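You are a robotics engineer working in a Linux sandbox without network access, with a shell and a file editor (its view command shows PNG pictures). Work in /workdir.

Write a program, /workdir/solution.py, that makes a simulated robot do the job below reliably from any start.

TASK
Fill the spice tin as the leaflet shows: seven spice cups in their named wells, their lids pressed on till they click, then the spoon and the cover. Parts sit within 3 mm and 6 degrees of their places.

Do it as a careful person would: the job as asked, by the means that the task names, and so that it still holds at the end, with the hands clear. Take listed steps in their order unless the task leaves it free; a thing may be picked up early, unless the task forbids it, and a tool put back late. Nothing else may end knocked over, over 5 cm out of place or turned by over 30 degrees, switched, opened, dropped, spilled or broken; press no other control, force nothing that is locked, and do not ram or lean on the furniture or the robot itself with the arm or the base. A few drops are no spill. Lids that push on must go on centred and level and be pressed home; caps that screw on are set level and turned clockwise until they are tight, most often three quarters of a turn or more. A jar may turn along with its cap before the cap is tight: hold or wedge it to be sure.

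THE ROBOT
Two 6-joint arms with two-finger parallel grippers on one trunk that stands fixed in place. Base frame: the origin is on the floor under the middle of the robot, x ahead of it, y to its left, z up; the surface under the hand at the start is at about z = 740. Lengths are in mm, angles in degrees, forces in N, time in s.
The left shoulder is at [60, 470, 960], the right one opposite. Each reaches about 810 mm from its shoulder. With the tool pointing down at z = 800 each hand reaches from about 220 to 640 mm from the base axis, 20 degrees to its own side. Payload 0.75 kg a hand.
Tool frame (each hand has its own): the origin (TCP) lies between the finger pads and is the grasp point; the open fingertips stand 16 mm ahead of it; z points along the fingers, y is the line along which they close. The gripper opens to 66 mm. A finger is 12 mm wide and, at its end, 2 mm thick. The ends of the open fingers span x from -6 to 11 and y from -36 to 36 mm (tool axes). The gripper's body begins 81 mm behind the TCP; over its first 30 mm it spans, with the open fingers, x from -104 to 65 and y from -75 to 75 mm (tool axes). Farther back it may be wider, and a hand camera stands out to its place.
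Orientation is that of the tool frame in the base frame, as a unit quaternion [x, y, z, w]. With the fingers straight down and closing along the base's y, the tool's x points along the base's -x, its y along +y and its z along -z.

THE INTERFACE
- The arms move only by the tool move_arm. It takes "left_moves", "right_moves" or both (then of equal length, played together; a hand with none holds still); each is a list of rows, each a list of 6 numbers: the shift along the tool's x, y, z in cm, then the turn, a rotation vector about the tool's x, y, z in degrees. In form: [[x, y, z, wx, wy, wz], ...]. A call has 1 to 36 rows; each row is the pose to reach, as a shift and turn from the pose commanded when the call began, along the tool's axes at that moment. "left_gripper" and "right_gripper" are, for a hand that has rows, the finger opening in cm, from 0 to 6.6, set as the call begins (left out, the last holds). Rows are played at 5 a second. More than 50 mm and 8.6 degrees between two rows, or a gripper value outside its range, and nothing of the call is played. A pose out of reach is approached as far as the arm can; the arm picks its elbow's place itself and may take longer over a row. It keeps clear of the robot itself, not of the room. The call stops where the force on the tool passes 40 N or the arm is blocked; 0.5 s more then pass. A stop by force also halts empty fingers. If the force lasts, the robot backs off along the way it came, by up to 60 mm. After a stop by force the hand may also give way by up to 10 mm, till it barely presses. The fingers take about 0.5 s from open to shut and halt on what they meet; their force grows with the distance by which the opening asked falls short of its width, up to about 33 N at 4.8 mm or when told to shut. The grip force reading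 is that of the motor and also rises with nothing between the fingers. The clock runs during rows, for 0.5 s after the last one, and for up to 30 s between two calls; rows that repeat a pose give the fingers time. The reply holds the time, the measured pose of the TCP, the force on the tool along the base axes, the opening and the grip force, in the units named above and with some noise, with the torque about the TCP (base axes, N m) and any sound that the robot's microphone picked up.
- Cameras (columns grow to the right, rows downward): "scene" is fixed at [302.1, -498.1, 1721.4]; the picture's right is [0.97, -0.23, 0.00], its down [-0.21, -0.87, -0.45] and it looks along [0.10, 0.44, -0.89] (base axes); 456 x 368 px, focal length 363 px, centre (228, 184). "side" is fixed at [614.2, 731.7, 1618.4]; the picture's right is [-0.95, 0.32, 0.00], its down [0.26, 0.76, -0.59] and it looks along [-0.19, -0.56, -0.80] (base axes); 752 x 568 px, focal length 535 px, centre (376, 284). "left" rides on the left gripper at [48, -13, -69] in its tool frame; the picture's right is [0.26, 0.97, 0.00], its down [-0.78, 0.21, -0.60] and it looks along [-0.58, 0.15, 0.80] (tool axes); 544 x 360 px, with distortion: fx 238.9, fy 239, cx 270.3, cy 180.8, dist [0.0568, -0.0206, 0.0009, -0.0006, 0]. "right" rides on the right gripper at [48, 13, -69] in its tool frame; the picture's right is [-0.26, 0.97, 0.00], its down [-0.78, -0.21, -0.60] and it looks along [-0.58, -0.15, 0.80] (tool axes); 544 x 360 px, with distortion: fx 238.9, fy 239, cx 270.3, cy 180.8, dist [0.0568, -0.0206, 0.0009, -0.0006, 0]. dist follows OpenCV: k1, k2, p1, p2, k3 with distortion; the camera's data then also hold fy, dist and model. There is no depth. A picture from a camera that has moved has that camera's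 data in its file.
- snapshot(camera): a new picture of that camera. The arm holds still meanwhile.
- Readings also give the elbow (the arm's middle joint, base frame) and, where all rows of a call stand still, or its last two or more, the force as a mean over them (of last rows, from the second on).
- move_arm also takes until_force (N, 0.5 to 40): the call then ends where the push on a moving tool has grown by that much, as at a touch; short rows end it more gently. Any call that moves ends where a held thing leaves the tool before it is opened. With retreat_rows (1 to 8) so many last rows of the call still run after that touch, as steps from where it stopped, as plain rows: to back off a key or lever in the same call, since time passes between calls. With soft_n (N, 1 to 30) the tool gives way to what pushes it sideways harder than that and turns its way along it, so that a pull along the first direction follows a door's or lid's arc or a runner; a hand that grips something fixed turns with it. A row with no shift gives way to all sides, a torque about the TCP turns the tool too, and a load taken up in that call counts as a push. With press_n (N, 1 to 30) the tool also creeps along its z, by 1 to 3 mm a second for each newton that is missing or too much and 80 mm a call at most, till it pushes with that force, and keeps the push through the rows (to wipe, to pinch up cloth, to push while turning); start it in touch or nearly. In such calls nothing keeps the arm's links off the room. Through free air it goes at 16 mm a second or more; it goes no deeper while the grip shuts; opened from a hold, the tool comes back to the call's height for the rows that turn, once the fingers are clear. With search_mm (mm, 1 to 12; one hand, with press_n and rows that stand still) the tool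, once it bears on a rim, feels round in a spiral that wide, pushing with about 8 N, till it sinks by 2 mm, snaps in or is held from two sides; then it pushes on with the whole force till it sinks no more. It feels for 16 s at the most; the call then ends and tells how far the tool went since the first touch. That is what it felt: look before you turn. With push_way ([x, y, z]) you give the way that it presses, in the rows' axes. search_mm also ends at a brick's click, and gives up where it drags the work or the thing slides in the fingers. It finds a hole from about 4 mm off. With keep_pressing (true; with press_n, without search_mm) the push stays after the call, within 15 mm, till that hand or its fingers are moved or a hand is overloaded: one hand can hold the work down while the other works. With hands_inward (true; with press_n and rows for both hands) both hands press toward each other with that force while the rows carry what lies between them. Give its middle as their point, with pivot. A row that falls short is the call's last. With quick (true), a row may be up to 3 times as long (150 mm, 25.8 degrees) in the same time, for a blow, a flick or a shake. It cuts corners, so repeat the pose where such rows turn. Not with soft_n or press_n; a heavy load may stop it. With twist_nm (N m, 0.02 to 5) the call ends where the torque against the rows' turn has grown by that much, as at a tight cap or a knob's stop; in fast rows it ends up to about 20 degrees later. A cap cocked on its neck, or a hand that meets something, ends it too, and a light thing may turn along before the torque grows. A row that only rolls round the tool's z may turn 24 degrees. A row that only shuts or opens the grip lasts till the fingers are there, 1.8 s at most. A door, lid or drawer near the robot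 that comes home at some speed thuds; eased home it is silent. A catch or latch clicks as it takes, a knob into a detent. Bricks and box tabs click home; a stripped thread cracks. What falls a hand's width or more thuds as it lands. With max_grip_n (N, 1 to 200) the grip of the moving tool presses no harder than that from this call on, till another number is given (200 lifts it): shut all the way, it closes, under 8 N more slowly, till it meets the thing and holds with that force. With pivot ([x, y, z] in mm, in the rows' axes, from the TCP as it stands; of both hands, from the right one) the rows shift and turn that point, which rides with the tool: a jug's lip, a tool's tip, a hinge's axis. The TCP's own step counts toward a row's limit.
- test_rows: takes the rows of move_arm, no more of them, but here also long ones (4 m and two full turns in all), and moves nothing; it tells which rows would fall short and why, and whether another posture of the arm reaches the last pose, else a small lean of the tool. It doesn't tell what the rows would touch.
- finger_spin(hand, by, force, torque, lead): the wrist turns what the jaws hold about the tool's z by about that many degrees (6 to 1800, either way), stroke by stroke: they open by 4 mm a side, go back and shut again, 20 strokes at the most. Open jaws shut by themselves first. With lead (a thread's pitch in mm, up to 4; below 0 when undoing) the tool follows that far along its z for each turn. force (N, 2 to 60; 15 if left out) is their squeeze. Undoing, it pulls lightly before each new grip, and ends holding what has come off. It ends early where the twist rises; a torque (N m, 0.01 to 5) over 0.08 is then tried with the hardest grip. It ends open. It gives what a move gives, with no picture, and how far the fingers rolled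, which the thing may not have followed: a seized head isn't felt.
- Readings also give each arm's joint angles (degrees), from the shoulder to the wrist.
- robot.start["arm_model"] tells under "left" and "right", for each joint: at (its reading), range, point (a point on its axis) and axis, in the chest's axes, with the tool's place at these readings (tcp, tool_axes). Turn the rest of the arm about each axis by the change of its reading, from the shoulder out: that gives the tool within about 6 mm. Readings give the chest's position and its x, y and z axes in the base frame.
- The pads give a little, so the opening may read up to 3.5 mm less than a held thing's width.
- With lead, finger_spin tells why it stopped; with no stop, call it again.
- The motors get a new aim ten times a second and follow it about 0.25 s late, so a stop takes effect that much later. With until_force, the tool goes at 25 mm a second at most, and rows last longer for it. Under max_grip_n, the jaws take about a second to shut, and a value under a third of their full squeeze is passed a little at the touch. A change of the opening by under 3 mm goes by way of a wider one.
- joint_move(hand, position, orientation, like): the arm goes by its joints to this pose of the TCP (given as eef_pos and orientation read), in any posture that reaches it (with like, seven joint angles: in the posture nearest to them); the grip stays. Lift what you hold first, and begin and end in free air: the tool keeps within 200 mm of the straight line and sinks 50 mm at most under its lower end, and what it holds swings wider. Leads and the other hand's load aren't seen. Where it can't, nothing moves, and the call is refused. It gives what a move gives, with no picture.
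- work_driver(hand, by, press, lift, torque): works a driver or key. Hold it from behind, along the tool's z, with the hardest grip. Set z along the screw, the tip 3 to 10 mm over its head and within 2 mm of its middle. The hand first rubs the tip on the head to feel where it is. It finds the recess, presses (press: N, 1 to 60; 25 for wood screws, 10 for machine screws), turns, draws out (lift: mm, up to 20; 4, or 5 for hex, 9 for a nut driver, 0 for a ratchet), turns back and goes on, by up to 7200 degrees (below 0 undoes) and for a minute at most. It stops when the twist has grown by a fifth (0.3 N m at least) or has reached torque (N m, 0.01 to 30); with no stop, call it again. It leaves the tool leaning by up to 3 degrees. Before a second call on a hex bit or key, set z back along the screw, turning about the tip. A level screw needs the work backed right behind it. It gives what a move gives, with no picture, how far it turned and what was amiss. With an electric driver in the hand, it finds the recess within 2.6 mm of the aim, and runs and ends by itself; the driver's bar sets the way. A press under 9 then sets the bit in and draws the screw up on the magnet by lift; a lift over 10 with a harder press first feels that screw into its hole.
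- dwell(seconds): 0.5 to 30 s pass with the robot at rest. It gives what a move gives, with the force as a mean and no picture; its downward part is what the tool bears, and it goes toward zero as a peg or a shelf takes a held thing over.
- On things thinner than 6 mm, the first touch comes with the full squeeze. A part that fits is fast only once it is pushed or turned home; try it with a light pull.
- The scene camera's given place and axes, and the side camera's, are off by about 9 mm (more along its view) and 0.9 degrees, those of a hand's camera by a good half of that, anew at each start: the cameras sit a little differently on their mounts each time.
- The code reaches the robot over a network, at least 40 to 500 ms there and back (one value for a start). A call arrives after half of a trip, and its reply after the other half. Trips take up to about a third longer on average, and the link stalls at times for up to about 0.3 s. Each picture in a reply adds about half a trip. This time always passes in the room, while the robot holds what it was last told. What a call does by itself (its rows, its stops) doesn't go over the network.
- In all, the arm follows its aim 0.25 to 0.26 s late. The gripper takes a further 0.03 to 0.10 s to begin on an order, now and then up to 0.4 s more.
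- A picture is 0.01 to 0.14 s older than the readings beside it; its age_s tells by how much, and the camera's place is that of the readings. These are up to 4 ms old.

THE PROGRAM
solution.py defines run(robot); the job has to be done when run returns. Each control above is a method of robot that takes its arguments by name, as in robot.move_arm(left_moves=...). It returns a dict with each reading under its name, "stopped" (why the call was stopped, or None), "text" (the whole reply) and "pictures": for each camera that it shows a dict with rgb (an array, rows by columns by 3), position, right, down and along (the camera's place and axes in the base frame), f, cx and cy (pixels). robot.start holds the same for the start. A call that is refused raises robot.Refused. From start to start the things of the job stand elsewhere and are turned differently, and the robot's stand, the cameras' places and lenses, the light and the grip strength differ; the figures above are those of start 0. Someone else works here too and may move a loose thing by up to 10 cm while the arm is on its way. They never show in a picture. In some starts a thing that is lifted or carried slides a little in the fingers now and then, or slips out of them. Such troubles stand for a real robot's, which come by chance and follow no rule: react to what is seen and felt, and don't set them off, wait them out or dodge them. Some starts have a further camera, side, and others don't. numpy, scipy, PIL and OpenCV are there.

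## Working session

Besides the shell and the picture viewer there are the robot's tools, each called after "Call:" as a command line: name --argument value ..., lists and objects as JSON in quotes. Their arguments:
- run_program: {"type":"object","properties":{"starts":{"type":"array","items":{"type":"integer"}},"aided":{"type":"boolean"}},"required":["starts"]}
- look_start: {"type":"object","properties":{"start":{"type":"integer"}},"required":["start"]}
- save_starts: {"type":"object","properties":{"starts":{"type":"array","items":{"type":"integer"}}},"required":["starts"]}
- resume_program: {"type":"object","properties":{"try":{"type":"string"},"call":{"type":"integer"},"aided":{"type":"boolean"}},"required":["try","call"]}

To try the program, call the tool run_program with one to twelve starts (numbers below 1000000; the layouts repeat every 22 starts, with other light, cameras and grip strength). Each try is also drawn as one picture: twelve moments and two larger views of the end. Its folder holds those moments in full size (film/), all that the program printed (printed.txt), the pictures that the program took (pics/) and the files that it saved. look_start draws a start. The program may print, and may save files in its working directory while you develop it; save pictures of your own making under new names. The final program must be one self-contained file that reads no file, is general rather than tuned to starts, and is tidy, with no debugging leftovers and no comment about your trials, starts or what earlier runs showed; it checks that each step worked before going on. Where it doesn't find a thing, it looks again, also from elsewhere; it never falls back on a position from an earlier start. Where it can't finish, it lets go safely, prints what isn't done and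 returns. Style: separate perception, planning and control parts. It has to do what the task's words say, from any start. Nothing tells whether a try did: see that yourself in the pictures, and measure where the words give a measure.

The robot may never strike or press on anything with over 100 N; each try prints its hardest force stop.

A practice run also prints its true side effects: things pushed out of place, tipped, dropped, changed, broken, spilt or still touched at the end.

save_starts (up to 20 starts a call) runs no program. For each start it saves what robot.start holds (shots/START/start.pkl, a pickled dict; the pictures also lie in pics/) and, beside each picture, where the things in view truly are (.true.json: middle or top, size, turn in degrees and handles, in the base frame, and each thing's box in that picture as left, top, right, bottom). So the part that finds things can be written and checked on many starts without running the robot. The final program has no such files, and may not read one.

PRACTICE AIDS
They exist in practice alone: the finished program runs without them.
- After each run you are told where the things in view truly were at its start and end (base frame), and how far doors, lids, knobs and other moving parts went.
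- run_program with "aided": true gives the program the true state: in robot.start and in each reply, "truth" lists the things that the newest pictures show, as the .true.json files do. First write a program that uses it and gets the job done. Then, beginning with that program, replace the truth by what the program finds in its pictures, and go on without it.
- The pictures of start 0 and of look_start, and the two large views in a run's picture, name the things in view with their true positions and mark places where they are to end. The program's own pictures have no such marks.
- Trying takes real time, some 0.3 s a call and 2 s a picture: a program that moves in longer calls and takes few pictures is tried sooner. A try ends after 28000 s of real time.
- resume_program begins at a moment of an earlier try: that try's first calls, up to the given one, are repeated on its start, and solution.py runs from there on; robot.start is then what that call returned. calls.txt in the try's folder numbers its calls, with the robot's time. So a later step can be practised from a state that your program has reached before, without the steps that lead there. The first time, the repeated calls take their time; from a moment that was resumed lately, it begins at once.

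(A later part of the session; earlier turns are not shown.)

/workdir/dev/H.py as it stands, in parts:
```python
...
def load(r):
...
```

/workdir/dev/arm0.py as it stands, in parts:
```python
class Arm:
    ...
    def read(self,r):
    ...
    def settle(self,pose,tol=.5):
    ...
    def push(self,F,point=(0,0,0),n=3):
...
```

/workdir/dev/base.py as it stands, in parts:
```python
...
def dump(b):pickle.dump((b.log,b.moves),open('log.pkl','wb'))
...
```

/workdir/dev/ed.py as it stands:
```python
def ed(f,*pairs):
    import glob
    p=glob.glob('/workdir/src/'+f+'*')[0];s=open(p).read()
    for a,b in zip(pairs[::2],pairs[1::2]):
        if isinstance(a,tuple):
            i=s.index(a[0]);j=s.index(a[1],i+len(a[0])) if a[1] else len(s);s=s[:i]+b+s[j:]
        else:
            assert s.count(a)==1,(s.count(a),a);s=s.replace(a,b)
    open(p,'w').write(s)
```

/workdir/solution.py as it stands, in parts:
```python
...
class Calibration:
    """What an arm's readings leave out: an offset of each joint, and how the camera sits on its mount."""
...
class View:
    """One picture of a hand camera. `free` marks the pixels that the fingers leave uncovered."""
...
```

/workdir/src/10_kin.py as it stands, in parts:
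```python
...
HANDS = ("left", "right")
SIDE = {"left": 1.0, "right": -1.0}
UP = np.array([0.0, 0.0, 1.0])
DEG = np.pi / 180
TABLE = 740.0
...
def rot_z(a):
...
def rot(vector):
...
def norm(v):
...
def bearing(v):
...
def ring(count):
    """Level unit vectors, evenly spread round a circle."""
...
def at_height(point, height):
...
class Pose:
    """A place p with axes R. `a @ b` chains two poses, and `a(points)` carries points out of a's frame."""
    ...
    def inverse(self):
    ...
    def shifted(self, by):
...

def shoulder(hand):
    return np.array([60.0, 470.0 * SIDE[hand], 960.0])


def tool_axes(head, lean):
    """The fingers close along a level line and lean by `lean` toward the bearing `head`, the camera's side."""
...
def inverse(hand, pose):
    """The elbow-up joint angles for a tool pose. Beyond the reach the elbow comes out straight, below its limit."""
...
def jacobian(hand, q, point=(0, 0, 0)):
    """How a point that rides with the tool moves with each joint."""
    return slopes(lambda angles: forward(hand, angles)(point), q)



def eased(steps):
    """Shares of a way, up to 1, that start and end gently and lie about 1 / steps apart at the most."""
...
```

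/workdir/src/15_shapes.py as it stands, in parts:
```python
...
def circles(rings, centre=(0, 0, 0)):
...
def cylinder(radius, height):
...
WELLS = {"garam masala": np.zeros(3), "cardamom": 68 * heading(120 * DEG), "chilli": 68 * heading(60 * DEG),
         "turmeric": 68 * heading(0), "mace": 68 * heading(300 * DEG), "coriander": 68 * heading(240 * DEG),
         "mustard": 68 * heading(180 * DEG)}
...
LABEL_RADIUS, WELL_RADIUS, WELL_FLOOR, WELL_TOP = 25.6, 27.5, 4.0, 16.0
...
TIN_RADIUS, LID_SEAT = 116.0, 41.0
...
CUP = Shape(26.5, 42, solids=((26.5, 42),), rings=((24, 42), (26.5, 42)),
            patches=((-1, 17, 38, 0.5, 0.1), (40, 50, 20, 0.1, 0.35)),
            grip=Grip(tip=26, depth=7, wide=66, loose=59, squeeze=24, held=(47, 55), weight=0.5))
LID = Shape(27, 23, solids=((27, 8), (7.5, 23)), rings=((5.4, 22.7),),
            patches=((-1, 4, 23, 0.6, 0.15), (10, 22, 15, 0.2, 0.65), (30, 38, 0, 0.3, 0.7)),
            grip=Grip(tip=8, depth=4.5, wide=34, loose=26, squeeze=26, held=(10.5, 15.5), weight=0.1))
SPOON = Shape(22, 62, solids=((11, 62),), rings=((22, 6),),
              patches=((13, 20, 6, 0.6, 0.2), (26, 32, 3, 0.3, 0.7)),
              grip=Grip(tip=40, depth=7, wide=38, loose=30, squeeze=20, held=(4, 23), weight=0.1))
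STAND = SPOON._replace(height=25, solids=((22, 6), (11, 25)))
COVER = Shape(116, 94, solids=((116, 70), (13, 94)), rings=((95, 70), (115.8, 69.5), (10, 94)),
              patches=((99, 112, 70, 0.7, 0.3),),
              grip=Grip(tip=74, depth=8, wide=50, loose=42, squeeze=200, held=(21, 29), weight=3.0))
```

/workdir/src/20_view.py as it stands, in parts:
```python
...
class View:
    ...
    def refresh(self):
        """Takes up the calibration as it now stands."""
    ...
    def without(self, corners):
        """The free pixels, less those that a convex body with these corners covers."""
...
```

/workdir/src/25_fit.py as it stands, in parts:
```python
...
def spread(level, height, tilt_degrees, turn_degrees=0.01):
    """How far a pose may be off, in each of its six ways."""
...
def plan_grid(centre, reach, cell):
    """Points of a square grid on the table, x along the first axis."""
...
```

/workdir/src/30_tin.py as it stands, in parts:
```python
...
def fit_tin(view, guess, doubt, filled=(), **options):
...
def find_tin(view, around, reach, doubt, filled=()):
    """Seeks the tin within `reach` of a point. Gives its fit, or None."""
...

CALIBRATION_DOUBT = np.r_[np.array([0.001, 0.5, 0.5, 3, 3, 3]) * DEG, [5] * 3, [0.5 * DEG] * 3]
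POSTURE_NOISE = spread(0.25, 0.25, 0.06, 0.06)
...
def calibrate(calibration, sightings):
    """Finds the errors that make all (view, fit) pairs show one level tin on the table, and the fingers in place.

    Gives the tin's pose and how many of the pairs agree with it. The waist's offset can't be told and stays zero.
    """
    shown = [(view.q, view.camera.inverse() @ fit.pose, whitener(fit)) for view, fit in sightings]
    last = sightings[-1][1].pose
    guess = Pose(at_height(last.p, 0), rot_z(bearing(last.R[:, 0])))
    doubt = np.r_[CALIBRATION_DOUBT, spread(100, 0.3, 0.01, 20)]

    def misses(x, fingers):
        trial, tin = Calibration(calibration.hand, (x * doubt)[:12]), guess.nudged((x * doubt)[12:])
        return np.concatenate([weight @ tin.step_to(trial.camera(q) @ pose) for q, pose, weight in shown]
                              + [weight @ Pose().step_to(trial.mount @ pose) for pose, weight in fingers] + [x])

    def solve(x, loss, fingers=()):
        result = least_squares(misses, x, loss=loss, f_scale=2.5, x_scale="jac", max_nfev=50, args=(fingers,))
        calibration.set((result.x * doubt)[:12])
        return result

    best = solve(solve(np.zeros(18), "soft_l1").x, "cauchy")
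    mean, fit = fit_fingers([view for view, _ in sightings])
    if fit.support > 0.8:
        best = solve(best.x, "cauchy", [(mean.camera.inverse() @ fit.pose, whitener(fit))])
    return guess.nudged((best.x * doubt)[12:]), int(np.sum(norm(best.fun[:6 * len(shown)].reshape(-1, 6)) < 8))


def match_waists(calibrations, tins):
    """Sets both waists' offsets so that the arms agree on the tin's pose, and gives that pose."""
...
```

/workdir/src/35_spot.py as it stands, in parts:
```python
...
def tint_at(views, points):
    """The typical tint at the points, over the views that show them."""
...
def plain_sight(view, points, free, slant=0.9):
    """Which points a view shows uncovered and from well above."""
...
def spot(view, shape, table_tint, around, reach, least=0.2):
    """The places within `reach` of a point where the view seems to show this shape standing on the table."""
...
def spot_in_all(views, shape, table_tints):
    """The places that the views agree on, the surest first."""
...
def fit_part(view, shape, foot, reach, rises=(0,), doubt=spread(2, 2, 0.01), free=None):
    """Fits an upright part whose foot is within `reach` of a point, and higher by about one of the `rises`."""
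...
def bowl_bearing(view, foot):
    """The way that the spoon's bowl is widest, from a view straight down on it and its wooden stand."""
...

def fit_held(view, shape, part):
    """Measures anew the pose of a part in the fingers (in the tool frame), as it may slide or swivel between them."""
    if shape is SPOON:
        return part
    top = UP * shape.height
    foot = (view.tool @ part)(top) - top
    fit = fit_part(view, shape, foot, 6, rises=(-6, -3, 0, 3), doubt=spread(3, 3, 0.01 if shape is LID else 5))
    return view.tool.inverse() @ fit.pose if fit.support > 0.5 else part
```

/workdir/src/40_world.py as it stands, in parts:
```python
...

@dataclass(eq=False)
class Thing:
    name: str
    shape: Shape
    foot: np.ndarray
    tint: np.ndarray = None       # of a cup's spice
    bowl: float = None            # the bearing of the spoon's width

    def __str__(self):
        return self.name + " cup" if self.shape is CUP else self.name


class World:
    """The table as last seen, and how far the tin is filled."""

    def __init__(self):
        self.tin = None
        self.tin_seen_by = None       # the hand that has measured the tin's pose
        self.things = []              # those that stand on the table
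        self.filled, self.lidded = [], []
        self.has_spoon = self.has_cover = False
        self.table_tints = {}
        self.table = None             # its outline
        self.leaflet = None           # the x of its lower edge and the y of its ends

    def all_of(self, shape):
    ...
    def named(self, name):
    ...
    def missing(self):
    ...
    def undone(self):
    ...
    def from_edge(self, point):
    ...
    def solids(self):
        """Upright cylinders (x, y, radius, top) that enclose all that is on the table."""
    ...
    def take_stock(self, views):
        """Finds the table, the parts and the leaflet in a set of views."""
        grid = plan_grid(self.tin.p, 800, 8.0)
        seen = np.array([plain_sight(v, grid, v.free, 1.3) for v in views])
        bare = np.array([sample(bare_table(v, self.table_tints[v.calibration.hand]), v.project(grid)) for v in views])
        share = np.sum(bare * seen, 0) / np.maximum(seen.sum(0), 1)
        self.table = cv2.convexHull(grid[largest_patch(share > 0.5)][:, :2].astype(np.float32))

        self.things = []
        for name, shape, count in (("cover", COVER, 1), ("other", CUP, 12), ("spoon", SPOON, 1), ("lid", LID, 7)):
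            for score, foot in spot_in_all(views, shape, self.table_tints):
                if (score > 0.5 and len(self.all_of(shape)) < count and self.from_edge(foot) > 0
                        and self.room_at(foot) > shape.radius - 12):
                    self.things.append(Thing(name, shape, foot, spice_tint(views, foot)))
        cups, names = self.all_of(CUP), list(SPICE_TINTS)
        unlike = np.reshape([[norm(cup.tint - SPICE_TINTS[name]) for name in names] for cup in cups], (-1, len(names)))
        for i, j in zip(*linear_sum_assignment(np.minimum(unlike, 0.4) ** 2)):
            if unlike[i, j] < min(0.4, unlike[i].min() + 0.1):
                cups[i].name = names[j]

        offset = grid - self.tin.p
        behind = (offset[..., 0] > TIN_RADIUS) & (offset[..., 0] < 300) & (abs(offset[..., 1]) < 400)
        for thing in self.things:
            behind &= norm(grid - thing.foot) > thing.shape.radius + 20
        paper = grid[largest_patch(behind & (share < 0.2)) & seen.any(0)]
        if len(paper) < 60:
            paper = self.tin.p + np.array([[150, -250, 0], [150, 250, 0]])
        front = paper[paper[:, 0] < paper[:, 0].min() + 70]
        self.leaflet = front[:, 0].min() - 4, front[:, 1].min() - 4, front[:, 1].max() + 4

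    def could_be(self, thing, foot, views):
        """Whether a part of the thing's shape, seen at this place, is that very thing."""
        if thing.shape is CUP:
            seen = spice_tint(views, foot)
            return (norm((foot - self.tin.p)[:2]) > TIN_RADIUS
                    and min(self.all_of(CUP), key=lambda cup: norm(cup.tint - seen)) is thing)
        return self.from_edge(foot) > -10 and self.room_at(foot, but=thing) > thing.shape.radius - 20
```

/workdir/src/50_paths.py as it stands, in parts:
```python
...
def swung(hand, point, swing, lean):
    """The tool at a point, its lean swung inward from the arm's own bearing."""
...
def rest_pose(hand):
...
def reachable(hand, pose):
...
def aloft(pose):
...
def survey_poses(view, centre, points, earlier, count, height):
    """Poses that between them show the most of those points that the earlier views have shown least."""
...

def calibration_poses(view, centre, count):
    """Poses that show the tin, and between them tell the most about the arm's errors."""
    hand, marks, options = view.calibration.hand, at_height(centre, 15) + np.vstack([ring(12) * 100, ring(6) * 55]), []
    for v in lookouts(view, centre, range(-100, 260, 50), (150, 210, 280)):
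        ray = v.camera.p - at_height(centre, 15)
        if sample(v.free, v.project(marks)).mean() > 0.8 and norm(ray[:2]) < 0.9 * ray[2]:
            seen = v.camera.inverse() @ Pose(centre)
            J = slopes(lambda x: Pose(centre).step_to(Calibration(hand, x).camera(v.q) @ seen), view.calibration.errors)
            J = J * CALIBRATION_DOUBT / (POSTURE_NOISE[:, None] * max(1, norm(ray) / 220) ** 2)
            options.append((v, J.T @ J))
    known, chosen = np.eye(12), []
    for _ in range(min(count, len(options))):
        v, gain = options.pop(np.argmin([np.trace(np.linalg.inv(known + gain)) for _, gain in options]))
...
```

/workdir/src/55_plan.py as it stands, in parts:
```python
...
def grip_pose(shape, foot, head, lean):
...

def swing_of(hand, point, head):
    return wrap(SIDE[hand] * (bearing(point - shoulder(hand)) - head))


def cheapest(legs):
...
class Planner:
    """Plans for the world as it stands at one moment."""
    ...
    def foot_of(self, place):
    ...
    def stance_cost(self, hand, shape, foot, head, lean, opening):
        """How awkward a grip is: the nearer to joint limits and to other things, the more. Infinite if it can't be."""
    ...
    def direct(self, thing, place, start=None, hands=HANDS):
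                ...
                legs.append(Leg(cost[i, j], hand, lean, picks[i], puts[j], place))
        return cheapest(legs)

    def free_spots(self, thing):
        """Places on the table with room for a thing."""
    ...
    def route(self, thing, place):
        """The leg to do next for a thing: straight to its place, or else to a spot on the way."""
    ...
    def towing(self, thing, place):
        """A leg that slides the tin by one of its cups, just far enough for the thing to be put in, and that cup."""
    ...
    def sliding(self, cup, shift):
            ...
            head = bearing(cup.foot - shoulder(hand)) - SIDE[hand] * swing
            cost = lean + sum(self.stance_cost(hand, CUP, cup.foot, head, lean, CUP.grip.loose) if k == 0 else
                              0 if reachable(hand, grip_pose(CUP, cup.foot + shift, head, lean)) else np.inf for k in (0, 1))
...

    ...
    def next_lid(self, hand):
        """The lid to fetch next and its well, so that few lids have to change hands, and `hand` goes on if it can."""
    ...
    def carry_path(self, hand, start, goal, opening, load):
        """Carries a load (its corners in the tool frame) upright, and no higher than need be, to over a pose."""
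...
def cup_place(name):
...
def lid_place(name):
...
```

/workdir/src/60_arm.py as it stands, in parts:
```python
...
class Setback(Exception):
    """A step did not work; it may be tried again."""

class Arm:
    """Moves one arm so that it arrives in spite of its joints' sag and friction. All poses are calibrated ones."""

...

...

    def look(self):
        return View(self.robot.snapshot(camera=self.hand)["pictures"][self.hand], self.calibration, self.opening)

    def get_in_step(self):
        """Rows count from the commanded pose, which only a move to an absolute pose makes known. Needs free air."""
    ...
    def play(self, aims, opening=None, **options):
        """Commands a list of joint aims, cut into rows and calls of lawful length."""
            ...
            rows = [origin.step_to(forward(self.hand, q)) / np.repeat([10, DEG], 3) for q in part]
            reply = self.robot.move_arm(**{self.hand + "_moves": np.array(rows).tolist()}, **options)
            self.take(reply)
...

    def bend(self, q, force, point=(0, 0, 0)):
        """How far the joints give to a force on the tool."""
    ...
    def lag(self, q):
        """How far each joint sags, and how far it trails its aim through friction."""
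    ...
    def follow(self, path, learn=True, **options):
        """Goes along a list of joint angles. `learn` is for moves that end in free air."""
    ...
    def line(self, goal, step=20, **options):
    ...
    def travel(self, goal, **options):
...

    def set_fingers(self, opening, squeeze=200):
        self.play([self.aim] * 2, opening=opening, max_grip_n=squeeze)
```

```bash
cd /workdir/dev && python - <<'E'
from ed import ed
ed('15','rings=((5.4, 22.7),),','rings=((5.1, 23), (7, 20.5)),','tip=8, depth=4.5','tip=8.5, depth=4.5')
ed('10','''(point), q)



def eased''','''(point), q)


def eased''','''def shoulder(hand):''','''def levelled(pose):
    return Pose(at_height(pose.p, 0), rot_z(bearing(pose.R[:, 0])))


def tilt_of(pose):
    return np.arccos(min(pose.R[2, 2], 1))


def shoulder(hand):''')
ed('30','''    last = sightings[-1][1].pose
    guess = Pose(at_height(last.p, 0), rot_z(bearing(last.R[:, 0])))
''','''    guess = levelled(sightings[-1][1].pose)
''','''CALIBRATION_DOUBT =''','''def track_tin(view, last, filled, free=None):
    """Fits the tin within a few millimetres of its last pose. Gives None if it isn't there."""
    doubt = spread(4, 2, 0.5, 3)
    fits = [fit_tin(view, last, doubt, filled, free=free)]
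    if fits[0].support < 0.65:
        fits += [fit_tin(view, last.shifted(shift), doubt, filled, free=free, scales=(3, 2, 1.2, 0.8, 0.5, 0.4))
                 for shift in np.vstack([ring(3) * 2, ring(6) * 5])]
    fit = max(fits, key=lambda f: f.support)
    return fit if fit.support > 0.45 and fit.seen > 0.1 else None


CALIBRATION_DOUBT =''')
ed('40','score > 0.5 and','score > 0.4 and','''        self.tin_seen_by = None       # the hand that has measured the tin's pose
''','','''    def could_be(self''','''    def sighting(self, thing, view, reach):
        """Where a view shows the thing, within `reach` of its last place; or None."""
        if thing.foot[2] > TABLE + 2:
            fit = fit_part(view, thing.shape, thing.foot, 10)
            return fit.pose.p if fit.support > 0.55 else None
        spots = spot(view, thing.shape, self.table_tints[view.calibration.hand], thing.foot, reach,
                     least=0.35 if reach < 30 else 0.65)
        return next((s.point for s in spots if self.could_be(thing, s.point, [view])), None)

    def follow_changes(self, view):
        """Takes note of things that a view shows to have been moved."""
        for thing in self.things:
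            in_sight = plain_sight(view, thing.foot + circles(thing.shape.rings)[:, 0], view.free).mean() > 0.6
            if in_sight and self.sighting(thing, view, 10) is None:
                foot = self.sighting(thing, view, 125)
                thing.foot = thing.foot if foot is None else foot

    def could_be(self''')
ed('50','''def calibration_poses''','''def overhead_pose(mounts, point):
    """A hand, and a pose for it, that have its camera straight over a point."""
    for lean, swing, hand in itertools.product((24, 14, 33, 43, 6, 52), (20, 45, 70, 100, 130), mounts):
        axes = swung(hand, point, swing * DEG, lean * DEG).R
        pose = aloft(Pose(point - axes @ mounts[hand].p, axes))
        if reachable(hand, pose):
            return hand, pose
    return None, None


def calibration_poses''')
ed('55',('''            cost = lean + sum(''','''        return cheapest(legs)

    def onward'''),'''            if reachable(hand, grip_pose(CUP, cup.foot + shift, head, lean)):
                cost = lean + self.stance_cost(hand, CUP, cup.foot, head, lean, CUP.grip.wide)
                legs.append(Leg(cost, hand, lean, head, head, Place(cup.foot + shift, 0, False)))
''','''def swing_of(''','''@dataclass
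class Hold:
    """A thing in the fingers, and the leg that it is on."""
    thing: Thing
    leg: Leg
    part: Pose      # its foot, in the tool frame

    def corners(self):
        return self.part(cylinder(*self.thing.shape.solids[0]))

    def tool_at(self, foot):
        """The tool's pose at the end of the leg, with the thing upright and its foot at this point."""
        axes = tool_axes(self.leg.put_head, self.leg.lean)
        axes = rot(np.cross(axes @ self.part.R[:, 2], UP)) @ axes
        return Pose(foot - axes @ self.part.p, axes)


def swing_of(''')
ed('35','''def fit_held(''','''def seen_past(view, shape, part):
    """The pixels that a held part leaves free. Lids and the cover are mostly of glass."""
    pose, knob = view.tool @ part, shape.solids[-1]
    if shape is COVER:
        window = view.free - view.without(pose(ring(40) * 93 + UP * 70))
        return window * view.without(pose(cylinder(knob[0], 24) + UP * 70))
    return view.without(pose(cylinder(knob[0] + 1, knob[1])))


def fit_held(''')
ed('60','''np.array(rows).tolist()''','''np.round(rows, 5).tolist()''','''    def set_fingers(''','''    def settle(self, goal, within, point=(0, 0, 0)):
        """Goes to a pose, and corrects until a point that rides with the tool is that near its place."""
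        for _ in range(5):
            self.line(goal)
            if norm((self.pose(point) - goal(point)) * [1, 1, 0.3]) < within:
                break

    def lower(self, goal):
        """Goes down to a pose in short steps, unless something is in the way. Tells how far short the tool stays."""
        drop = self.pose.p[2] - goal.p[2]
        for left in np.linspace(drop, 0, int(abs(drop) / 11) + 2)[1:]:
            self.line(goal.shifted(UP * left), step=5, learn=False)
            if self.pose.p[2] - goal.p[2] > left + 3:
                break
        return self.pose.p[2] - goal.p[2]

    def lift(self, height):
        self.line(self.pose.shifted(UP * height), step=12)

    def press(self, force):
        """Adds to the downward push."""
        self.play([self.aim + self.bend(self.q, -force * UP)] * 2)

    def relax(self):
        """Takes the push off, so that the tool stays where it is when it lets go."""
        self.play([self.reading - self.lag(self.reading)[0] - self.bias.mean(0)] * 2)

    def set_fingers(''')
E
cat > ../src/65_scout.py <<'E'


# ======================================================================================================================
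# Control: looking about
# ======================================================================================================================

class Rig:
    """The two arms. One works at a time, while the other rests out of its way."""

    def __init__(self, robot):
        self.arms = {hand: Arm(robot, hand) for hand in HANDS}
        self.arm = self.arms["left"]

    def rest(self):
        self.arm.get_in_step()
        self.arm.travel(rest_pose(self.arm.hand), opening=66)

    def use(self, hand):
        if hand != self.arm.hand:
            self.rest()
            self.arm = self.arms[hand]
        self.arm.get_in_step()
        return self.arm


class Scout:
    """Carries the hand cameras over the table and keeps the world up to date."""

    UNCALIBRATED = spread(30, 20, 5, 10)

    def __init__(self, rig, world):
        self.rig, self.world = rig, world

    def look_from(self, hand, pose):
        arm = self.rig.use(hand)
        arm.travel(pose, opening=66)
        return arm.look()

    def seek_tin(self, hand, doubt):
        """Looks from one place after another until the tin shows. Gives that view and its fit."""
        for y, x in itertools.product((60, -40, 160), (450, 380, 520)):
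            pose = swung(hand, np.array([x, y + SIDE[hand] * 110, 1010.0]), 15 * DEG, 35 * DEG)
            if reachable(hand, pose):
                view = self.look_from(hand, pose)
                fit = find_tin(view, [x + 70, y], 280, doubt, self.world.filled)
                if fit:
                    return view, fit
        raise Setback("the tin is not to be seen")

    def calibrate_arm(self, hand):
        """Calibrates an arm by views of the tin. Gives the tin's pose and those views."""
        for count in (7, 8, 10):
            view, fit = self.seek_tin(hand, self.UNCALIBRATED)
            views = [view] + [self.look_from(hand, pose) for pose in calibration_poses(view, fit.pose.p, count)]
            fits = [fit] + [find_tin(v, fit.pose.p, 150, self.UNCALIBRATED) for v in views[1:]]
            tin, agreeing = calibrate(view.calibration, [pair for pair in zip(views, fits) if pair[1]])
            if agreeing >= 6:
                return tin, refreshed(views)
        raise Setback("the views of the %s camera don't agree" % hand)

    def survey(self, hand, centre, points, earlier, count, height):
        """Views of those of the points that lie within a hand's range."""
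        points = points[norm((points - shoulder(hand))[:, :2]) < 780] + 20 * UP
        if not len(points):
            return []
        arm = self.rig.use(hand)
        poses = survey_poses(self.look_from(hand, aloft(arm.pose)), centre, points, earlier, count, height)
        return [self.look_from(hand, pose) for pose in poses]

    def survey_side(self, hand, centre, earlier, height):
        points = centre + np.array([[x, SIDE[hand] * y, 0] for x in range(-290, 260, 36) for y in range(0, 600, 40)])
        return self.survey(hand, centre, points, earlier, 6, height)

    def get_bearings(self):
        """Calibrates both arms, and finds all the parts."""
        world, tins, views = self.world, {}, []
        for hand in reversed(HANDS):
            tins[hand], own = self.calibrate_arm(hand)
            world.table_tints[hand] = tint_at(own, tins[hand].p + ring(60) * 145)
            views += own + self.survey_side(hand, tins[hand].p, own, 260)
        world.tin = levelled(match_waists({hand: arm.calibration for hand, arm in self.rig.arms.items()}, tins))
        world.take_stock(refreshed(views))
        for hand, height in (("left", 210), ("right", 210), ("right", 300), ("left", 300)):
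            if world.missing():
                views += self.survey_side(hand, world.tin.p, views, height)
                world.take_stock(views)

    def find_tin_again(self):
        self.world.tin = levelled(self.seek_tin(self.rig.arm.hand, spread(10, 2, 0.5, 5))[1].pose)

    def find_again(self, thing):
        """Looks for a thing ever farther from where it was last known to be."""
        world, views = self.world, []
        near, far = sorted(HANDS, key=lambda hand: norm(thing.foot - shoulder(hand)))
        for hand, reach, count, height in ((near, 120, 3, 190), (far, 200, 3, 230), (near, 700, 8, 260),
                                           (far, 700, 8, 260)):
            points = np.array([p for p in plan_grid(thing.foot, reach, 30.0).reshape(-1, 3) if world.from_edge(p) > -40])
            views += self.survey(hand, world.tin.p, points.reshape(-1, 3), views, count, height)
            for score, foot in spot_in_all(views, thing.shape, world.table_tints):
                if score > 0.4 and world.could_be(thing, foot, views):
                    thing.foot = foot
                    return
        raise Impasse("the %s is not to be found" % thing)

    def measure_bowl(self, spoon):
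        """Finds which way the spoon faces in its stand."""
        hands = sorted(HANDS, key=lambda hand: norm(spoon.foot - shoulder(hand)))
        hand, pose = overhead_pose({hand: self.rig.arms[hand].calibration.mount for hand in hands}, spoon.foot)
        if hand is None:
            raise Impasse("the spoon is out of reach")
        view = self.look_from(hand, pose)
        foot = self.world.sighting(spoon, view, 125)
        if foot is None:
            self.find_again(spoon)
        else:
            spoon.foot, spoon.bowl = foot, bowl_bearing(view, foot) if norm(foot - spoon.foot) < 20 else None
E
cat > ../src/70_job.py <<'E'


# ======================================================================================================================
# Control: the job
# ======================================================================================================================

class Job:
    ATTEMPTS = 12
    HOPS = np.vstack([np.zeros(3), ring(4) * 2, ring(8) * 4])     # where to try a part that doesn't go in

    def __init__(self, robot):
        self.rig, self.world = Rig(robot), World()
        self.scout = Scout(self.rig, self.world)
        self.hold = None

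    @property
    def arm(self):
        return self.rig.arm

    def fill_tin(self):
        world = self.world
        self.scout.get_bearings()
        if world.missing():
            raise Impasse("not found: " + ", ".join(world.missing()))
        for name in WELLS:
            self.bring(world.named(name), cup_place(name))
            world.filled.append(name)
        for _ in WELLS:
            lid, name = Planner(world).next_lid(self.arm.hand)
            self.bring(lid, lid_place(name))
            world.lidded.append(name)
        self.bring(world.named("spoon"), SPOON_PLACE)
        world.has_spoon = True
        self.bring(world.named("cover"), COVER_PLACE)
        world.has_cover = True

    def bring(self, thing, place):
        """Gets a thing to its place, by as many legs and tries as that takes."""
        for _ in range(self.ATTEMPTS):
            try:
                if self.hold or self.fetch(thing, place):
                    arrives = self.hold.leg.place is place
                    self.put()
                    if arrives and self.check(thing, place):
                        self.world.things.remove(thing)
                        return
            except Setback as setback:
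                print("%s: %s" % (thing, setback))
                self.back_off()
        raise Impasse("the %s won't go to its place" % thing)

    def fetch(self, thing, place):
        """Plans the thing's next leg and takes hold of it. Gives False if something else had to be done first."""
        if thing.shape is SPOON and thing.bowl is None:
            self.scout.measure_bowl(thing)
            return False
        planner = Planner(self.world)
        leg = planner.route(thing, place)
        if leg.cost == np.inf:
            self.tow(*planner.towing(thing, place))
            return False
        if not self.close_in(thing, leg):
            return False
        self.hold = Hold(thing, leg, self.grasp(thing, leg))
        self.arm.load = thing.shape.grip.weight
        self.world.things.remove(thing)
        return True

    def close_in(self, thing, leg):
        """Looks at a thing from over its grip, and tells whether it stands where the leg was planned for."""
        pose, planned = grip_pose(thing.shape, thing.foot, leg.pick_head, leg.lean), thing.foot
        view = self.scout.look_from(leg.hand, aloft(pose.shifted(UP * HOVER)))
        self.world.follow_changes(view)
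        foot = self.world.sighting(thing, view, 20)
        if foot is None:
            self.scout.find_again(thing)
        else:
            thing.foot = foot
        if foot is None or norm(foot - planned) > 15:
            thing.bowl = None
            return False
        return Planner(self.world).stance_cost(leg.hand, thing.shape, foot, leg.pick_head, leg.lean,
                                               thing.shape.grip.wide) < np.inf

    def grasp(self, thing, leg):
        """From over a thing: takes a close look, goes down and shuts the fingers. Gives its pose in the tool frame."""
        arm, shape, grip = self.arm, thing.shape, thing.shape.grip
        clear = UP * (shape.height - grip.tip + 5)
        arm.line(grip_pose(shape, thing.foot, leg.pick_head, leg.lean).shifted(clear + 12 * UP), opening=grip.wide)
        fit = fit_part(arm.look(), shape, thing.foot, 5, doubt=spread(3, 1, 0.01))
        if fit.support < 0.55:
            raise Setback("it is not where it was")
        thing.foot = np.r_[fit.pose.p[:2], thing.foot[2]]
        pose = grip_pose(shape, thing.foot, leg.pick_head, leg.lean)
        arm.settle(pose.shifted(clear), 1.5)
        if arm.lower(pose) > 4:
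            raise Setback("the fingers met something on their way down")
        arm.set_fingers(0, grip.squeeze)
        if not grip.held[0] < arm.opening < grip.held[1]:
            arm.set_fingers(grip.wide)
            raise Setback("the fingers did not get it")
        part = arm.pose.inverse() @ Pose(thing.foot)
        return part.shifted([0, -part(UP * (grip.tip + grip.depth))[1], 0])

    def tow(self, leg, cup):
        """Slides the tin by one of its cups."""
        if cup is None:
            raise Impasse("no grip is within reach")
        start = grip_pose(CUP, cup.foot, leg.pick_head, leg.lean)
        self.look_at_tin(self.scout.look_from(leg.hand, aloft(start.shifted(UP * HOVER))))
        shift, cup.foot = leg.place.foot - cup.foot, self.world.tin(cup_place(cup.name).foot)
        self.grasp(cup, leg)
        start = self.arm.pose
        self.arm.line(start.shifted(shift), step=5, learn=False)
        self.world.tin = self.world.tin.shifted((self.arm.pose.p - start.p) * [1, 1, 0])
        self.let_go(CUP.grip)
        self.scout.find_tin_again()

    def look_at_tin(self, view, free=None):
        """Brings the tin's pose up to date, and gives it just as this view has it."""
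        fit = track_tin(view, self.world.tin, self.world.filled, free)
        if fit is None:
            if self.hold:
                self.set_aside()
            self.scout.find_tin_again()
            raise Setback("the tin was not where it had been")
        self.world.tin = levelled(fit.pose)
        return fit.pose

    def take_aim(self):
        """Measures the held thing and its place in one picture. Gives the tool's pose that joins the two."""
        hold, view = self.hold, self.arm.look()
        shape, place = hold.thing.shape, hold.leg.place
        hold.part = fit_held(view, shape, hold.part)
        free = seen_past(view, shape, hold.part)
        foot = self.look_at_tin(view, free)(place.foot) if place.in_tin else place.foot
        if place.in_tin and shape is LID:
            seat = UP * (LID_SEAT - WELL_FLOOR)
            cup = fit_part(view, CUP, foot - seat, 2, doubt=spread(1, 0.5, 0.01), free=free)
            foot = cup.pose(seat) if cup.support > 0.7 and cup.seen > 0.3 else foot
        return hold.tool_at(foot)

    def put(self):
        """Carries the held thing to the end of its leg, seats it there and lets it go."""
        hold, arm, planner = self.hold, self.arm, Planner(self.world)
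        thing, place = hold.thing, hold.leg.place
        end = hold.tool_at(planner.foot_of(place))
        if thing.shape is SPOON and not self.world.all_of(STAND):
            self.world.things.append(Thing("stand", STAND, thing.foot))
        arm.follow(planner.carry_path(arm.hand, arm.pose, end, arm.opening, hold.corners()))
        for hop in self.HOPS:
            if not self.holds():
                raise Setback("it slipped out of the fingers")
            goal = self.take_aim().shifted(hop)
            arm.settle(goal.shifted(UP * (place.entry + 4)), 0.7 if place.in_tin else 3, hold.part.p)
            if self.seat(goal):
                thing.foot = np.r_[(arm.pose @ hold.part).p[:2], planner.foot_of(place)[2]]
                self.world.things.append(thing)
                self.hold = None
                return self.let_go(thing.shape.grip)
            arm.relax()
            arm.line(goal.shifted(UP * (place.entry + 20)), step=8)
        raise Setback("it does not go in")

    def seat(self, goal):
        """Lowers the held thing and presses it home: a lid until it clicks. Tells whether it went in."""
        arm, place = self.arm, self.hold.leg.place
        arm.sounds.clear()
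        short = arm.lower(goal.shifted(-UP))
        if place.in_tin and self.hold.thing.shape is LID:
            for force in (4, 4, 4, 4, 4, 4):
                clicked = arm.heard("snap")
                arm.press(force)
                if clicked:
                    break
            return arm.heard("snap")
        if short > 3:
            arm.press(3)
            short = arm.lower(goal.shifted(-UP))
        return short < max(6, place.entry / 2)

    def let_go(self, grip):
        self.arm.load = 0
        self.arm.relax()
        self.arm.set_fingers(grip.loose)
        self.arm.line(aloft(self.arm.pose.shifted(UP * 50)), step=15)
        self.arm.set_fingers(66)

    def check(self, thing, place):
        """Looks whether a thing that was let go sits in its place."""
        view = self.arm.look()
        if thing.shape is SPOON:
            return True
        tin = self.world.tin if thing.shape is COVER else self.look_at_tin(view)
        fit = fit_part(view, thing.shape, tin(place.foot), 8, rises=(0, 5, 10), doubt=spread(3, 3, 3))
        return True

    def holds(self):
        low, high = self.hold.thing.shape.grip.held
        return low - 2 < self.arm.opening < high + 2

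    def set_aside(self):
        """Puts the held thing down on the nearest free spot that its grip allows."""
        hold, planner = self.hold, Planner(self.world)
        for foot in sorted(planner.free_spots(hold.thing), key=lambda foot: norm(foot - hold.thing.foot)):
            leg = planner.onward(hold.leg, hold.thing, Place(foot, 0, False))
            if leg.cost < np.inf:
                hold.leg = leg
                return self.put()
        raise Impasse("there is no room to put the %s down" % hold.thing)

    def back_off(self):
        """After a setback: gets the hand into free air, and finds what it has lost."""
        arm = self.arm
        arm.relax()
        lost = self.hold.thing if self.hold and not self.holds() else None
        if lost:
            lost.foot, self.hold, arm.load = at_height(arm.pose.p, 0), None, 0
        arm.line(aloft(arm.pose), step=12, learn=False)
        arm.get_in_step()
        if lost:
            self.world.things.append(lost)
            self.scout.find_again(lost)

    def stand_down(self):
        if self.hold:
            self.set_aside()
        self.rig.rest()


def run(robot):
    job = Job(robot)
    try:
        job.fill_tin()
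    except (Setback, Impasse, robot.Refused) as trouble:
        print("Giving up: %s." % trouble)
    job.stand_down()
    print("Not done: " + "; ".join(job.world.undone()) if job.world.undone() else "The tin is filled and covered.")
E
python - <<'E'
from ed import ed
ed('60','''class Arm:''','''class Impasse(Exception):
    """The job can't go on."""


class Arm:''','''    def look(self):''','''    def heard(self, sound):
        return any(sound in heard for heard in self.sounds)

    def look(self):''')
open('/workdir/src/20_view.py','a').write('''

def refreshed(views):
    for view in views:
        view.refresh()
    return views
''')
E
ls ../runs/012_start0/pics | head -5; cat ../runs/012_start0/pics/$(ls ../runs/012_start0/pics | grep json | head -1) | head -c 700; du -sh ../runs/012_start0; python -c "
import pickle;L=pickle.load(open('../runs/012_start0/log.pkl','rb'));print(L[1][:3]);print(L[0][0]['pic'].keys())"
```

```text
000_left.json
000_left.png
000_right.json
000_right.png
000_scene.json
{"position": [271.2, 142.5, 1132.9], "right": [-0.2518, 0.9676, 0.0194], "down": [0.784, 0.1921, 0.5903], "along": [0.5674, 0.1638, -0.8069], "f": 238.9, "cx": 270.3, "cy": 180.8, "fy": 239.0, "dist": [0.0568, -0.0206, 0.0009, -0.0006, 0], "model": "radial", "age_s": 0.031}37M	../runs/012_start0
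[{'name': 'spice tin', 'centre': [560.0, 84.0, 760.0], 'size': [232.0, 232.0, 40.0], 'yaw': -90.0, 'tilt': 0, 'foot_top_z': [740.0, 780.0]}, {'name': 'garam masala cup', 'centre': [573.0, 494.0, 761.0], 'size': [53.0, 53.0, 42.0], 'yaw': 113.0, 'tilt': 0, 'foot_top_z': [740.0, 782.0]}, {'name': 'turmeric cup', 'centre': [476.0, 548.0, 761.0], 'size': [53.0, 53.0, 42.0], 'yaw': -6.0, 'tilt': 0, 'foot_top_z': [740.0, 782.0]}]
dict_keys(['position', 'right', 'down', 'along', 'f', 'cx', 'cy', 'fy', 'dist', 'model', 'age_s', 'rgb'])
```

```bash
cd /workdir/dev && cat > plain.py <<'E'
SHAPES=dict(CUP=CUP,LID=LID,SPOON=SPOON,STAND=STAND,COVER=COVER)
def plain(x):
    n=type(x).__name__
    if n=='View':return ('@View',getattr(x,'idx',None))
    if n=='Shape':return ('@Shape',next((k for k,v in SHAPES.items() if v is x),None))
    if n in('Pose','Thing','World','Hold'):return ('@obj',n,plain(x.__dict__))
    if n in('Place','Leg','Fit','Spot','Grip'):return ('@nt',n,[plain(v) for v in x])
    if isinstance(x,np.ndarray):return x.copy() if x.size<3000 else None
    if isinstance(x,dict):return {k:plain(v) for k,v in x.items()}
    if isinstance(x,(list,tuple)):return [plain(v) for v in x]
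    if isinstance(x,(str,int,float,bool,np.generic)) or x is None:return x
    return n
def unplain(x,V=None):
    if isinstance(x,tuple):
        if x[0]=='@View':return V(x[1]) if V and x[1] is not None else None
        if x[0]=='@Shape':return SHAPES.get(x[1])
        if x[0]=='@nt':return globals()[x[1]](*unplain(x[2],V))
        o=object.__new__(globals()[x[1]]);o.__dict__.update(unplain(x[2],V));return o
    if isinstance(x,dict):return {k:unplain(v,V) for k,v in x.items()}
    if isinstance(x,list):return [unplain(v,V) for v in x]
    return x
E
cat > h.py <<'E'
import pickle,time,traceback
np.set_printoptions(precision=1,suppress=True,linewidth=250)
EV=[];PICS=[];ST=dict(t=0,call=0,depth=0,truth=[]);TR=open('trace.txt','w',buffering=1)
def say(*a):print('%4d %4d'%(ST['t'],ST['call']),' '*ST['depth'],*a,file=TR)
def short(x):
    n=type(x).__name__
    if n=='View':return 'v%s'%getattr(x,'idx','?')
    if n=='Fit':return 'fit(%s t%.1f s%.2f/%.2f)'%(x.pose.p,tilt_of(x.pose)/DEG,x.support,x.seen)
    if n=='Pose':return str(x.p)
    if n=='Thing':return '%s%s'%(x.name,x.foot)
    if n=='Leg':return 'leg(%s c%.0f l%.0f h%.0f>%.0f %s)'%(x.hand,x.cost,x.lean/DEG,x.pick_head/DEG,x.put_head/DEG,'tin' if x.place.in_tin else x.place.foot) if x.hand else 'noleg'
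    if n=='Shape':return plain(x)[1] or '?'
    if isinstance(x,np.ndarray):return str(x) if x.size<4 else ''
    if isinstance(x,(float,np.floating)):return '%.2f'%x
    if isinstance(x,(str,int,bool,np.generic)) or x is None:return str(x)
    return ''
def watch(owner,name,enter=False,quiet=False):
    f=owner[name] if isinstance(owner,dict) else getattr(owner,name)
    def g(*a,**k):
        e=dict(name=name,args=plain(a),kw=plain(k),t=ST['t'],call=ST['call'],pic=len(PICS)-1);EV.append(e);s=' '.join(filter(None,map(short,a)))
        if enter:
            j=ST['job'];e.update(world=plain(j.world),hold=plain(j.hold),hand=j.arm.hand,arms={h:dict(errors=A.calibration.errors,aim=A.aim,way=A.way,bias=A.bias.copy(),in_step=A.in_step) for h,A in j.rig.arms.items()})
            say(name.upper(),s);ST['depth']+=1
        try:r=f(*a,**k)
        except Exception as x:say('!!',name,repr(x));raise
        finally:ST['depth']-=enter
        e['out']=plain(r)
        if not enter and not quiet:say(name,s,'->',short(r),*([a[0].pose.p,'F',a[0].force,'w',a[0].opening] if owner is Arm else []))
        elif enter and r is not None:say('=',short(r))
        return r
    if isinstance(owner,dict):owner[name]=g
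    else:setattr(owner,name,g)
class Proxy:
    def __init__(s,r):s.r=r;s.start=r.start;s.Refused=r.Refused
    def __getattr__(s,n):
        def g(**k):
            r=getattr(s.r,n)(**k);ST['t']=r['time'];ST['call']+=1;ST['reply']=r
            if r.get('heard') or r.get('stopped'):say('**',r.get('heard'),r.get('stopped'))
            return r
        return g
_look=Arm.look
def look(a):
    v=_look(a);r=ST['reply'];v.idx=len(PICS);p=dict(r['pictures'][a.hand]);p['rgb']=cv2.imencode('.png',p['rgb'],[16,1])[1].tobytes();T=r.get('truth') or []
    PICS.append(dict(hand=a.hand,pic=p,opening=a.opening,truth=T,t=ST['t']));t=min(T,key=lambda t:norm(t['centre']-a.pose.p),default=None)
    say('look v%d'%v.idx,a.hand,a.pose.p,'w',a.opening,*([t['name'],t['centre'],'tilt',t['tilt']] if t else []));return v
Arm.look=look
for n in 'fit_part track_tin find_tin fit_held bowl_bearing'.split():watch(globals(),n)
for n in 'settle lower press relax set_fingers'.split():watch(Arm,n)
for n in 'bring close_in grasp tow put check back_off set_aside'.split():watch(Job,n,True)
for n in 'calibrate_arm find_again find_tin_again measure_bowl'.split():watch(Scout,n,True)
watch(World,'take_stock',True)
_fc=World.follow_changes
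def fc(w,v):
    b=[t.foot for t in w.things];r=_fc(w,v)
    for t,f in zip(w.things,b):
        if t.foot is not f:say('MOVED',t.name,f,t.foot)
    return r
World.follow_changes=fc
_init=Job.__init__
def init(j,r):_init(j,r);ST['job']=j
Job.__init__=init
_run=run
def run(robot):
    try:_run(Proxy(robot))
    except Exception:say(traceback.format_exc());print(traceback.format_exc()[-400:])
    finally:pickle.dump(dict(ev=EV,pics=PICS,errors={h:a.calibration.errors for h,a in ST['job'].rig.arms.items()}),open('ev.pkl','wb'))
E
cat > build.sh <<'E'
cd /workdir; if [ "$1" = final ]; then cat src/*.py > solution.py; else cat src/*.py dev/plain.py dev/h.py "$@" > solution.py; fi; python -m py_compile solution.py && python -m pyflakes solution.py 2>/dev/null
E
cat >> S.py <<'E'
exec(open('/workdir/dev/plain.py').read())
class Log:
    def __init__(s,name):
        s.name=name;d=pickle.load(open('/workdir/runs/%s/ev.pkl'%name,'rb'));s.ev,s.pics=d['ev'],d['pics'];s.C={h:Calibration(h,d['errors'][h]) for h in HANDS}
    def view(s,i):
        l=s.pics[i];p=dict(l['pic']);p['rgb']=cv2.imdecode(np.frombuffer(p['rgb'],np.uint8),1);v=View(p,s.C[l['hand']],l['opening']);v.truth=l['truth'];v.idx=i;v.hand=l['hand'];return v
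    def events(s,name):
        for e in s.ev:
            if e['name']==name:yield unplain(e,s.view)
def logs(pat):
    for f in sorted(glob.glob('/workdir/runs/%s/ev.pkl'%pat)):yield Log(f.split('/')[-2])
E
sh build.sh
```

```text
(no output)
```

Call:
run_program --starts '[0,11,5]' --aided true

```text
start 0: the program ran to its end; ended at 14 s after 5 calls; force stops 0; side effects: none; picture: runs/013_start0/film.png
truly, at the start (base frame, mm): spice tin middle [560.0, 84.0, 760.0], turned -90.0 degrees; garam masala cup middle [573.0, 494.0, 761.0], turned 113.0 degrees; turmeric cup middle [476.0, 548.0, 761.0], turned -6.0 degrees; chilli cup middle [351.0, 309.0, 761.0], turned 8.0 degrees; cardamom cup middle [754.0, 382.0, 761.0], turned -99.0 degrees; mustard cup middle [422.0, 469.0, 761.0], turned -3.0 degrees; coriander cup middle [608.0, 280.0, 761.0], turned -20.0 degrees; mace cup middle [513.0, 387.0, 761.0], turned 93.0 degrees; spice spoon middle [438.0, -70.0, 774.0], turned -90.0 degrees; tin cover middle [550.0, -210.0, 787.0], turned -90.0 degrees; cup lid middle [354.0, 202.0, 751.0], turned 163.0 degrees; cup lid middle [331.0, 451.0, 751.0], turned -104.0 degrees; cup lid middle [363.0, 28.0, 751.0], turned -63.0 degrees; cup lid middle [365.0, -68.0, 751.0], turned -81.0 degrees; cup lid middle [351.0, -223.0, 751.0], turned -105.0 degrees; cup lid middle [304.0, -372.0, 751.0], turned 114.0 degrees
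truly, at the end (base frame, mm): spice tin middle [560.0, 84.0, 760.0], turned -90.0 degrees; garam masala cup middle [573.0, 494.0, 761.0], turned 113.0 degrees; turmeric cup middle [476.0, 548.0, 761.0], turned -6.0 degrees; chilli cup middle [351.0, 309.0, 761.0], turned 8.0 degrees; cardamom cup middle [754.0, 382.0, 761.0], turned -99.0 degrees; mustard cup middle [422.0, 469.0, 761.0], turned -3.0 degrees; coriander cup middle [608.0, 280.0, 761.0], turned -20.0 degrees; mace cup middle [513.0, 387.0, 761.0], turned 93.0 degrees; spice spoon middle [438.0, -70.0, 774.0], turned -90.0 degrees; tin cover middle [550.0, -210.0, 787.0], turned -90.0 degrees; cup lid middle [354.0, 202.0, 751.0], turned 163.0 degrees; cup lid middle [331.0, 451.0, 751.0], turned -104.0 degrees; cup lid middle [363.0, 28.0, 751.0], turned -63.0 degrees; cup lid middle [365.0, -68.0, 751.0], turned -81.0 degrees; cup lid middle [351.0, -223.0, 751.0], turned -105.0 degrees; cup lid middle [304.0, -372.0, 751.0], turned 114.0 degrees
;T=r.get('truth') or []
  File "solution.py", line 1190, in look
    return View(self.robot.snapshot(camera=self.hand)["pictures"][self.hand], self.calibration, self.opening)
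                ~~~~~~~~~~~~~~~~~~~^^^^^^^^^^^^^^^^^^
  File "solution.py", line 1692, in g
    r=getattr(s.r,n)(**k);ST['t']=r['time'];ST['call']+=1;ST['reply']=r
                                  ~^^^^^^^^
KeyError: 'time'

start 11: the program ran to its end; ended at 16 s after 5 calls; force stops 0; side effects: none; picture: runs/013_start11/film.png
truly, at the start (base frame, mm): spice tin middle [480.0, 159.0, 760.0], turned 91.0 degrees; garam masala cup middle [445.0, 575.0, 761.0], turned -109.0 degrees; turmeric cup middle [662.0, 514.0, 761.0], turned -116.0 degrees; chilli cup middle [392.0, 456.0, 761.0], turned -142.0 degrees; cardamom cup middle [553.0, 555.0, 761.0], turned 91.0 degrees; mustard cup middle [553.0, 331.0, 761.0], turned 88.0 degrees; coriander cup middle [384.0, 340.0, 761.0], turned 54.0 degrees; mace cup middle [295.0, 440.0, 761.0], turned -165.0 degrees; spice spoon middle [460.0, -15.0, 774.0], turned -112.0 degrees; tin cover middle [511.0, -187.0, 787.0], turned 95.0 degrees; cup lid middle [316.0, 222.0, 751.0], turned 87.0 degrees; cup lid middle [305.0, 138.0, 751.0], turned -82.0 degrees; cup lid middle [315.0, 57.0, 751.0], turned -76.0 degrees; cup lid middle [300.0, -25.0, 751.0], turned -84.0 degrees; cup lid middle [330.0, -142.0, 751.0], turned -93.0 degrees; cup lid middle [331.0, -252.0, 751.0], turned 26.0 degrees
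truly, at the end (base frame, mm): spice tin middle [480.0, 159.0, 760.0], turned 91.0 degrees; garam masala cup middle [445.0, 575.0, 761.0], turned -109.0 degrees; turmeric cup middle [662.0, 514.0, 761.0], turned -116.0 degrees; chilli cup middle [392.0, 456.0, 761.0], turned -142.0 degrees; cardamom cup middle [553.0, 555.0, 761.0], turned 91.0 degrees; mustard cup middle [553.0, 331.0, 761.0], turned 88.0 degrees; coriander cup middle [384.0, 340.0, 761.0], turned 54.0 degrees; mace cup middle [295.0, 440.0, 761.0], turned -165.0 degrees; spice spoon middle [460.0, -15.0, 774.0], turned -112.0 degrees; tin cover middle [511.0, -187.0, 787.0], turned 95.0 degrees; cup lid middle [316.0, 222.0, 751.0], turned 87.0 degrees; cup lid middle [305.0, 138.0, 751.0], turned -82.0 degrees; cup lid middle [315.0, 57.0, 751.0], turned -76.0 degrees; cup lid middle [300.0, -25.0, 751.0], turned -84.0 degrees; cup lid middle [330.0, -142.0, 751.0], turned -93.0 degrees; cup lid middle [331.0, -252.0, 751.0], turned 26.0 degrees
;T=r.get('truth') or []
  File "solution.py", line 1190, in look
    return View(self.robot.snapshot(camera=self.hand)["pictures"][self.hand], self.calibration, self.opening)
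                ~~~~~~~~~~~~~~~~~~~^^^^^^^^^^^^^^^^^^
  File "solution.py", line 1692, in g
    r=getattr(s.r,n)(**k);ST['t']=r['time'];ST['call']+=1;ST['reply']=r
                                  ~^^^^^^^^
KeyError: 'time'

start 5: the program ran to its end; ended at 15 s after 5 calls; force stops 0; side effects: none; picture: runs/013_start5/film.png
truly, at the start (base frame, mm): spice tin middle [571.0, 12.0, 760.0], turned -178.0 degrees; garam masala cup middle [707.0, 450.0, 761.0], turned -18.0 degrees; turmeric cup middle [397.0, 486.0, 761.0], turned 107.0 degrees; chilli cup middle [397.0, 114.0, 761.0], turned 178.0 degrees; cardamom cup middle [617.0, 447.0, 761.0], turned 26.0 degrees; mustard cup middle [416.0, 275.0, 761.0], turned 8.0 degrees; coriander cup middle [309.0, 230.0, 761.0], turned -151.0 degrees; mace cup middle [504.0, 380.0, 761.0], turned -48.0 degrees; spice spoon middle [433.0, -193.0, 774.0], turned -92.0 degrees; tin cover middle [604.0, -309.0, 787.0], turned -88.0 degrees; cup lid middle [406.0, 372.0, 751.0], turned 59.0 degrees; cup lid middle [380.0, 2.0, 751.0], turned 81.0 degrees; cup lid middle [355.0, -89.0, 751.0], turned -15.0 degrees; cup lid middle [315.0, -187.0, 751.0], turned -23.0 degrees; cup lid middle [324.0, -470.0, 751.0], turned 124.0 degrees; cup lid middle [367.0, -362.0, 751.0], turned -141.0 degrees
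truly, at the end (base frame, mm): spice tin middle [571.0, 12.0, 760.0], turned -178.0 degrees; garam masala cup middle [707.0, 450.0, 761.0], turned -18.0 degrees; turmeric cup middle [397.0, 486.0, 761.0], turned 107.0 degrees; chilli cup middle [397.0, 114.0, 761.0], turned 178.0 degrees; cardamom cup middle [617.0, 447.0, 761.0], turned 26.0 degrees; mustard cup middle [416.0, 275.0, 761.0], turned 8.0 degrees; coriander cup middle [309.0, 230.0, 761.0], turned -151.0 degrees; mace cup middle [504.0, 380.0, 761.0], turned -48.0 degrees; spice spoon middle [433.0, -193.0, 774.0], turned -92.0 degrees; tin cover middle [604.0, -309.0, 787.0], turned -88.0 degrees; cup lid middle [406.0, 372.0, 751.0], turned 59.0 degrees; cup lid middle [380.0, 2.0, 751.0], turned 81.0 degrees; cup lid middle [355.0, -89.0, 751.0], turned -15.0 degrees; cup lid middle [315.0, -187.0, 751.0], turned -23.0 degrees; cup lid middle [324.0, -470.0, 751.0], turned 124.0 degrees; cup lid middle [367.0, -362.0, 751.0], turned -141.0 degrees
;T=r.get('truth') or []
  File "solution.py", line 1190, in look
    return View(self.robot.snapshot(camera=self.hand)["pictures"][self.hand], self.calibration, self.opening)
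                ~~~~~~~~~~~~~~~~~~~^^^^^^^^^^^^^^^^^^
  File "solution.py", line 1692, in g
    r=getattr(s.r,n)(**k);ST['t']=r['time'];ST['call']+=1;ST['reply']=r
                                  ~^^^^^^^^
KeyError: 'time'
```

```bash
cd /workdir/dev && sed -i "s/ST\['t'\]=r\['time'\]/ST['t']=r.get('time',ST['t'])/" h.py && sh build.sh; python -m pyflakes --version; python -m pylint --version
```

```text
python3.13: No module named pyflakes
python3.13: No module named pylint
```

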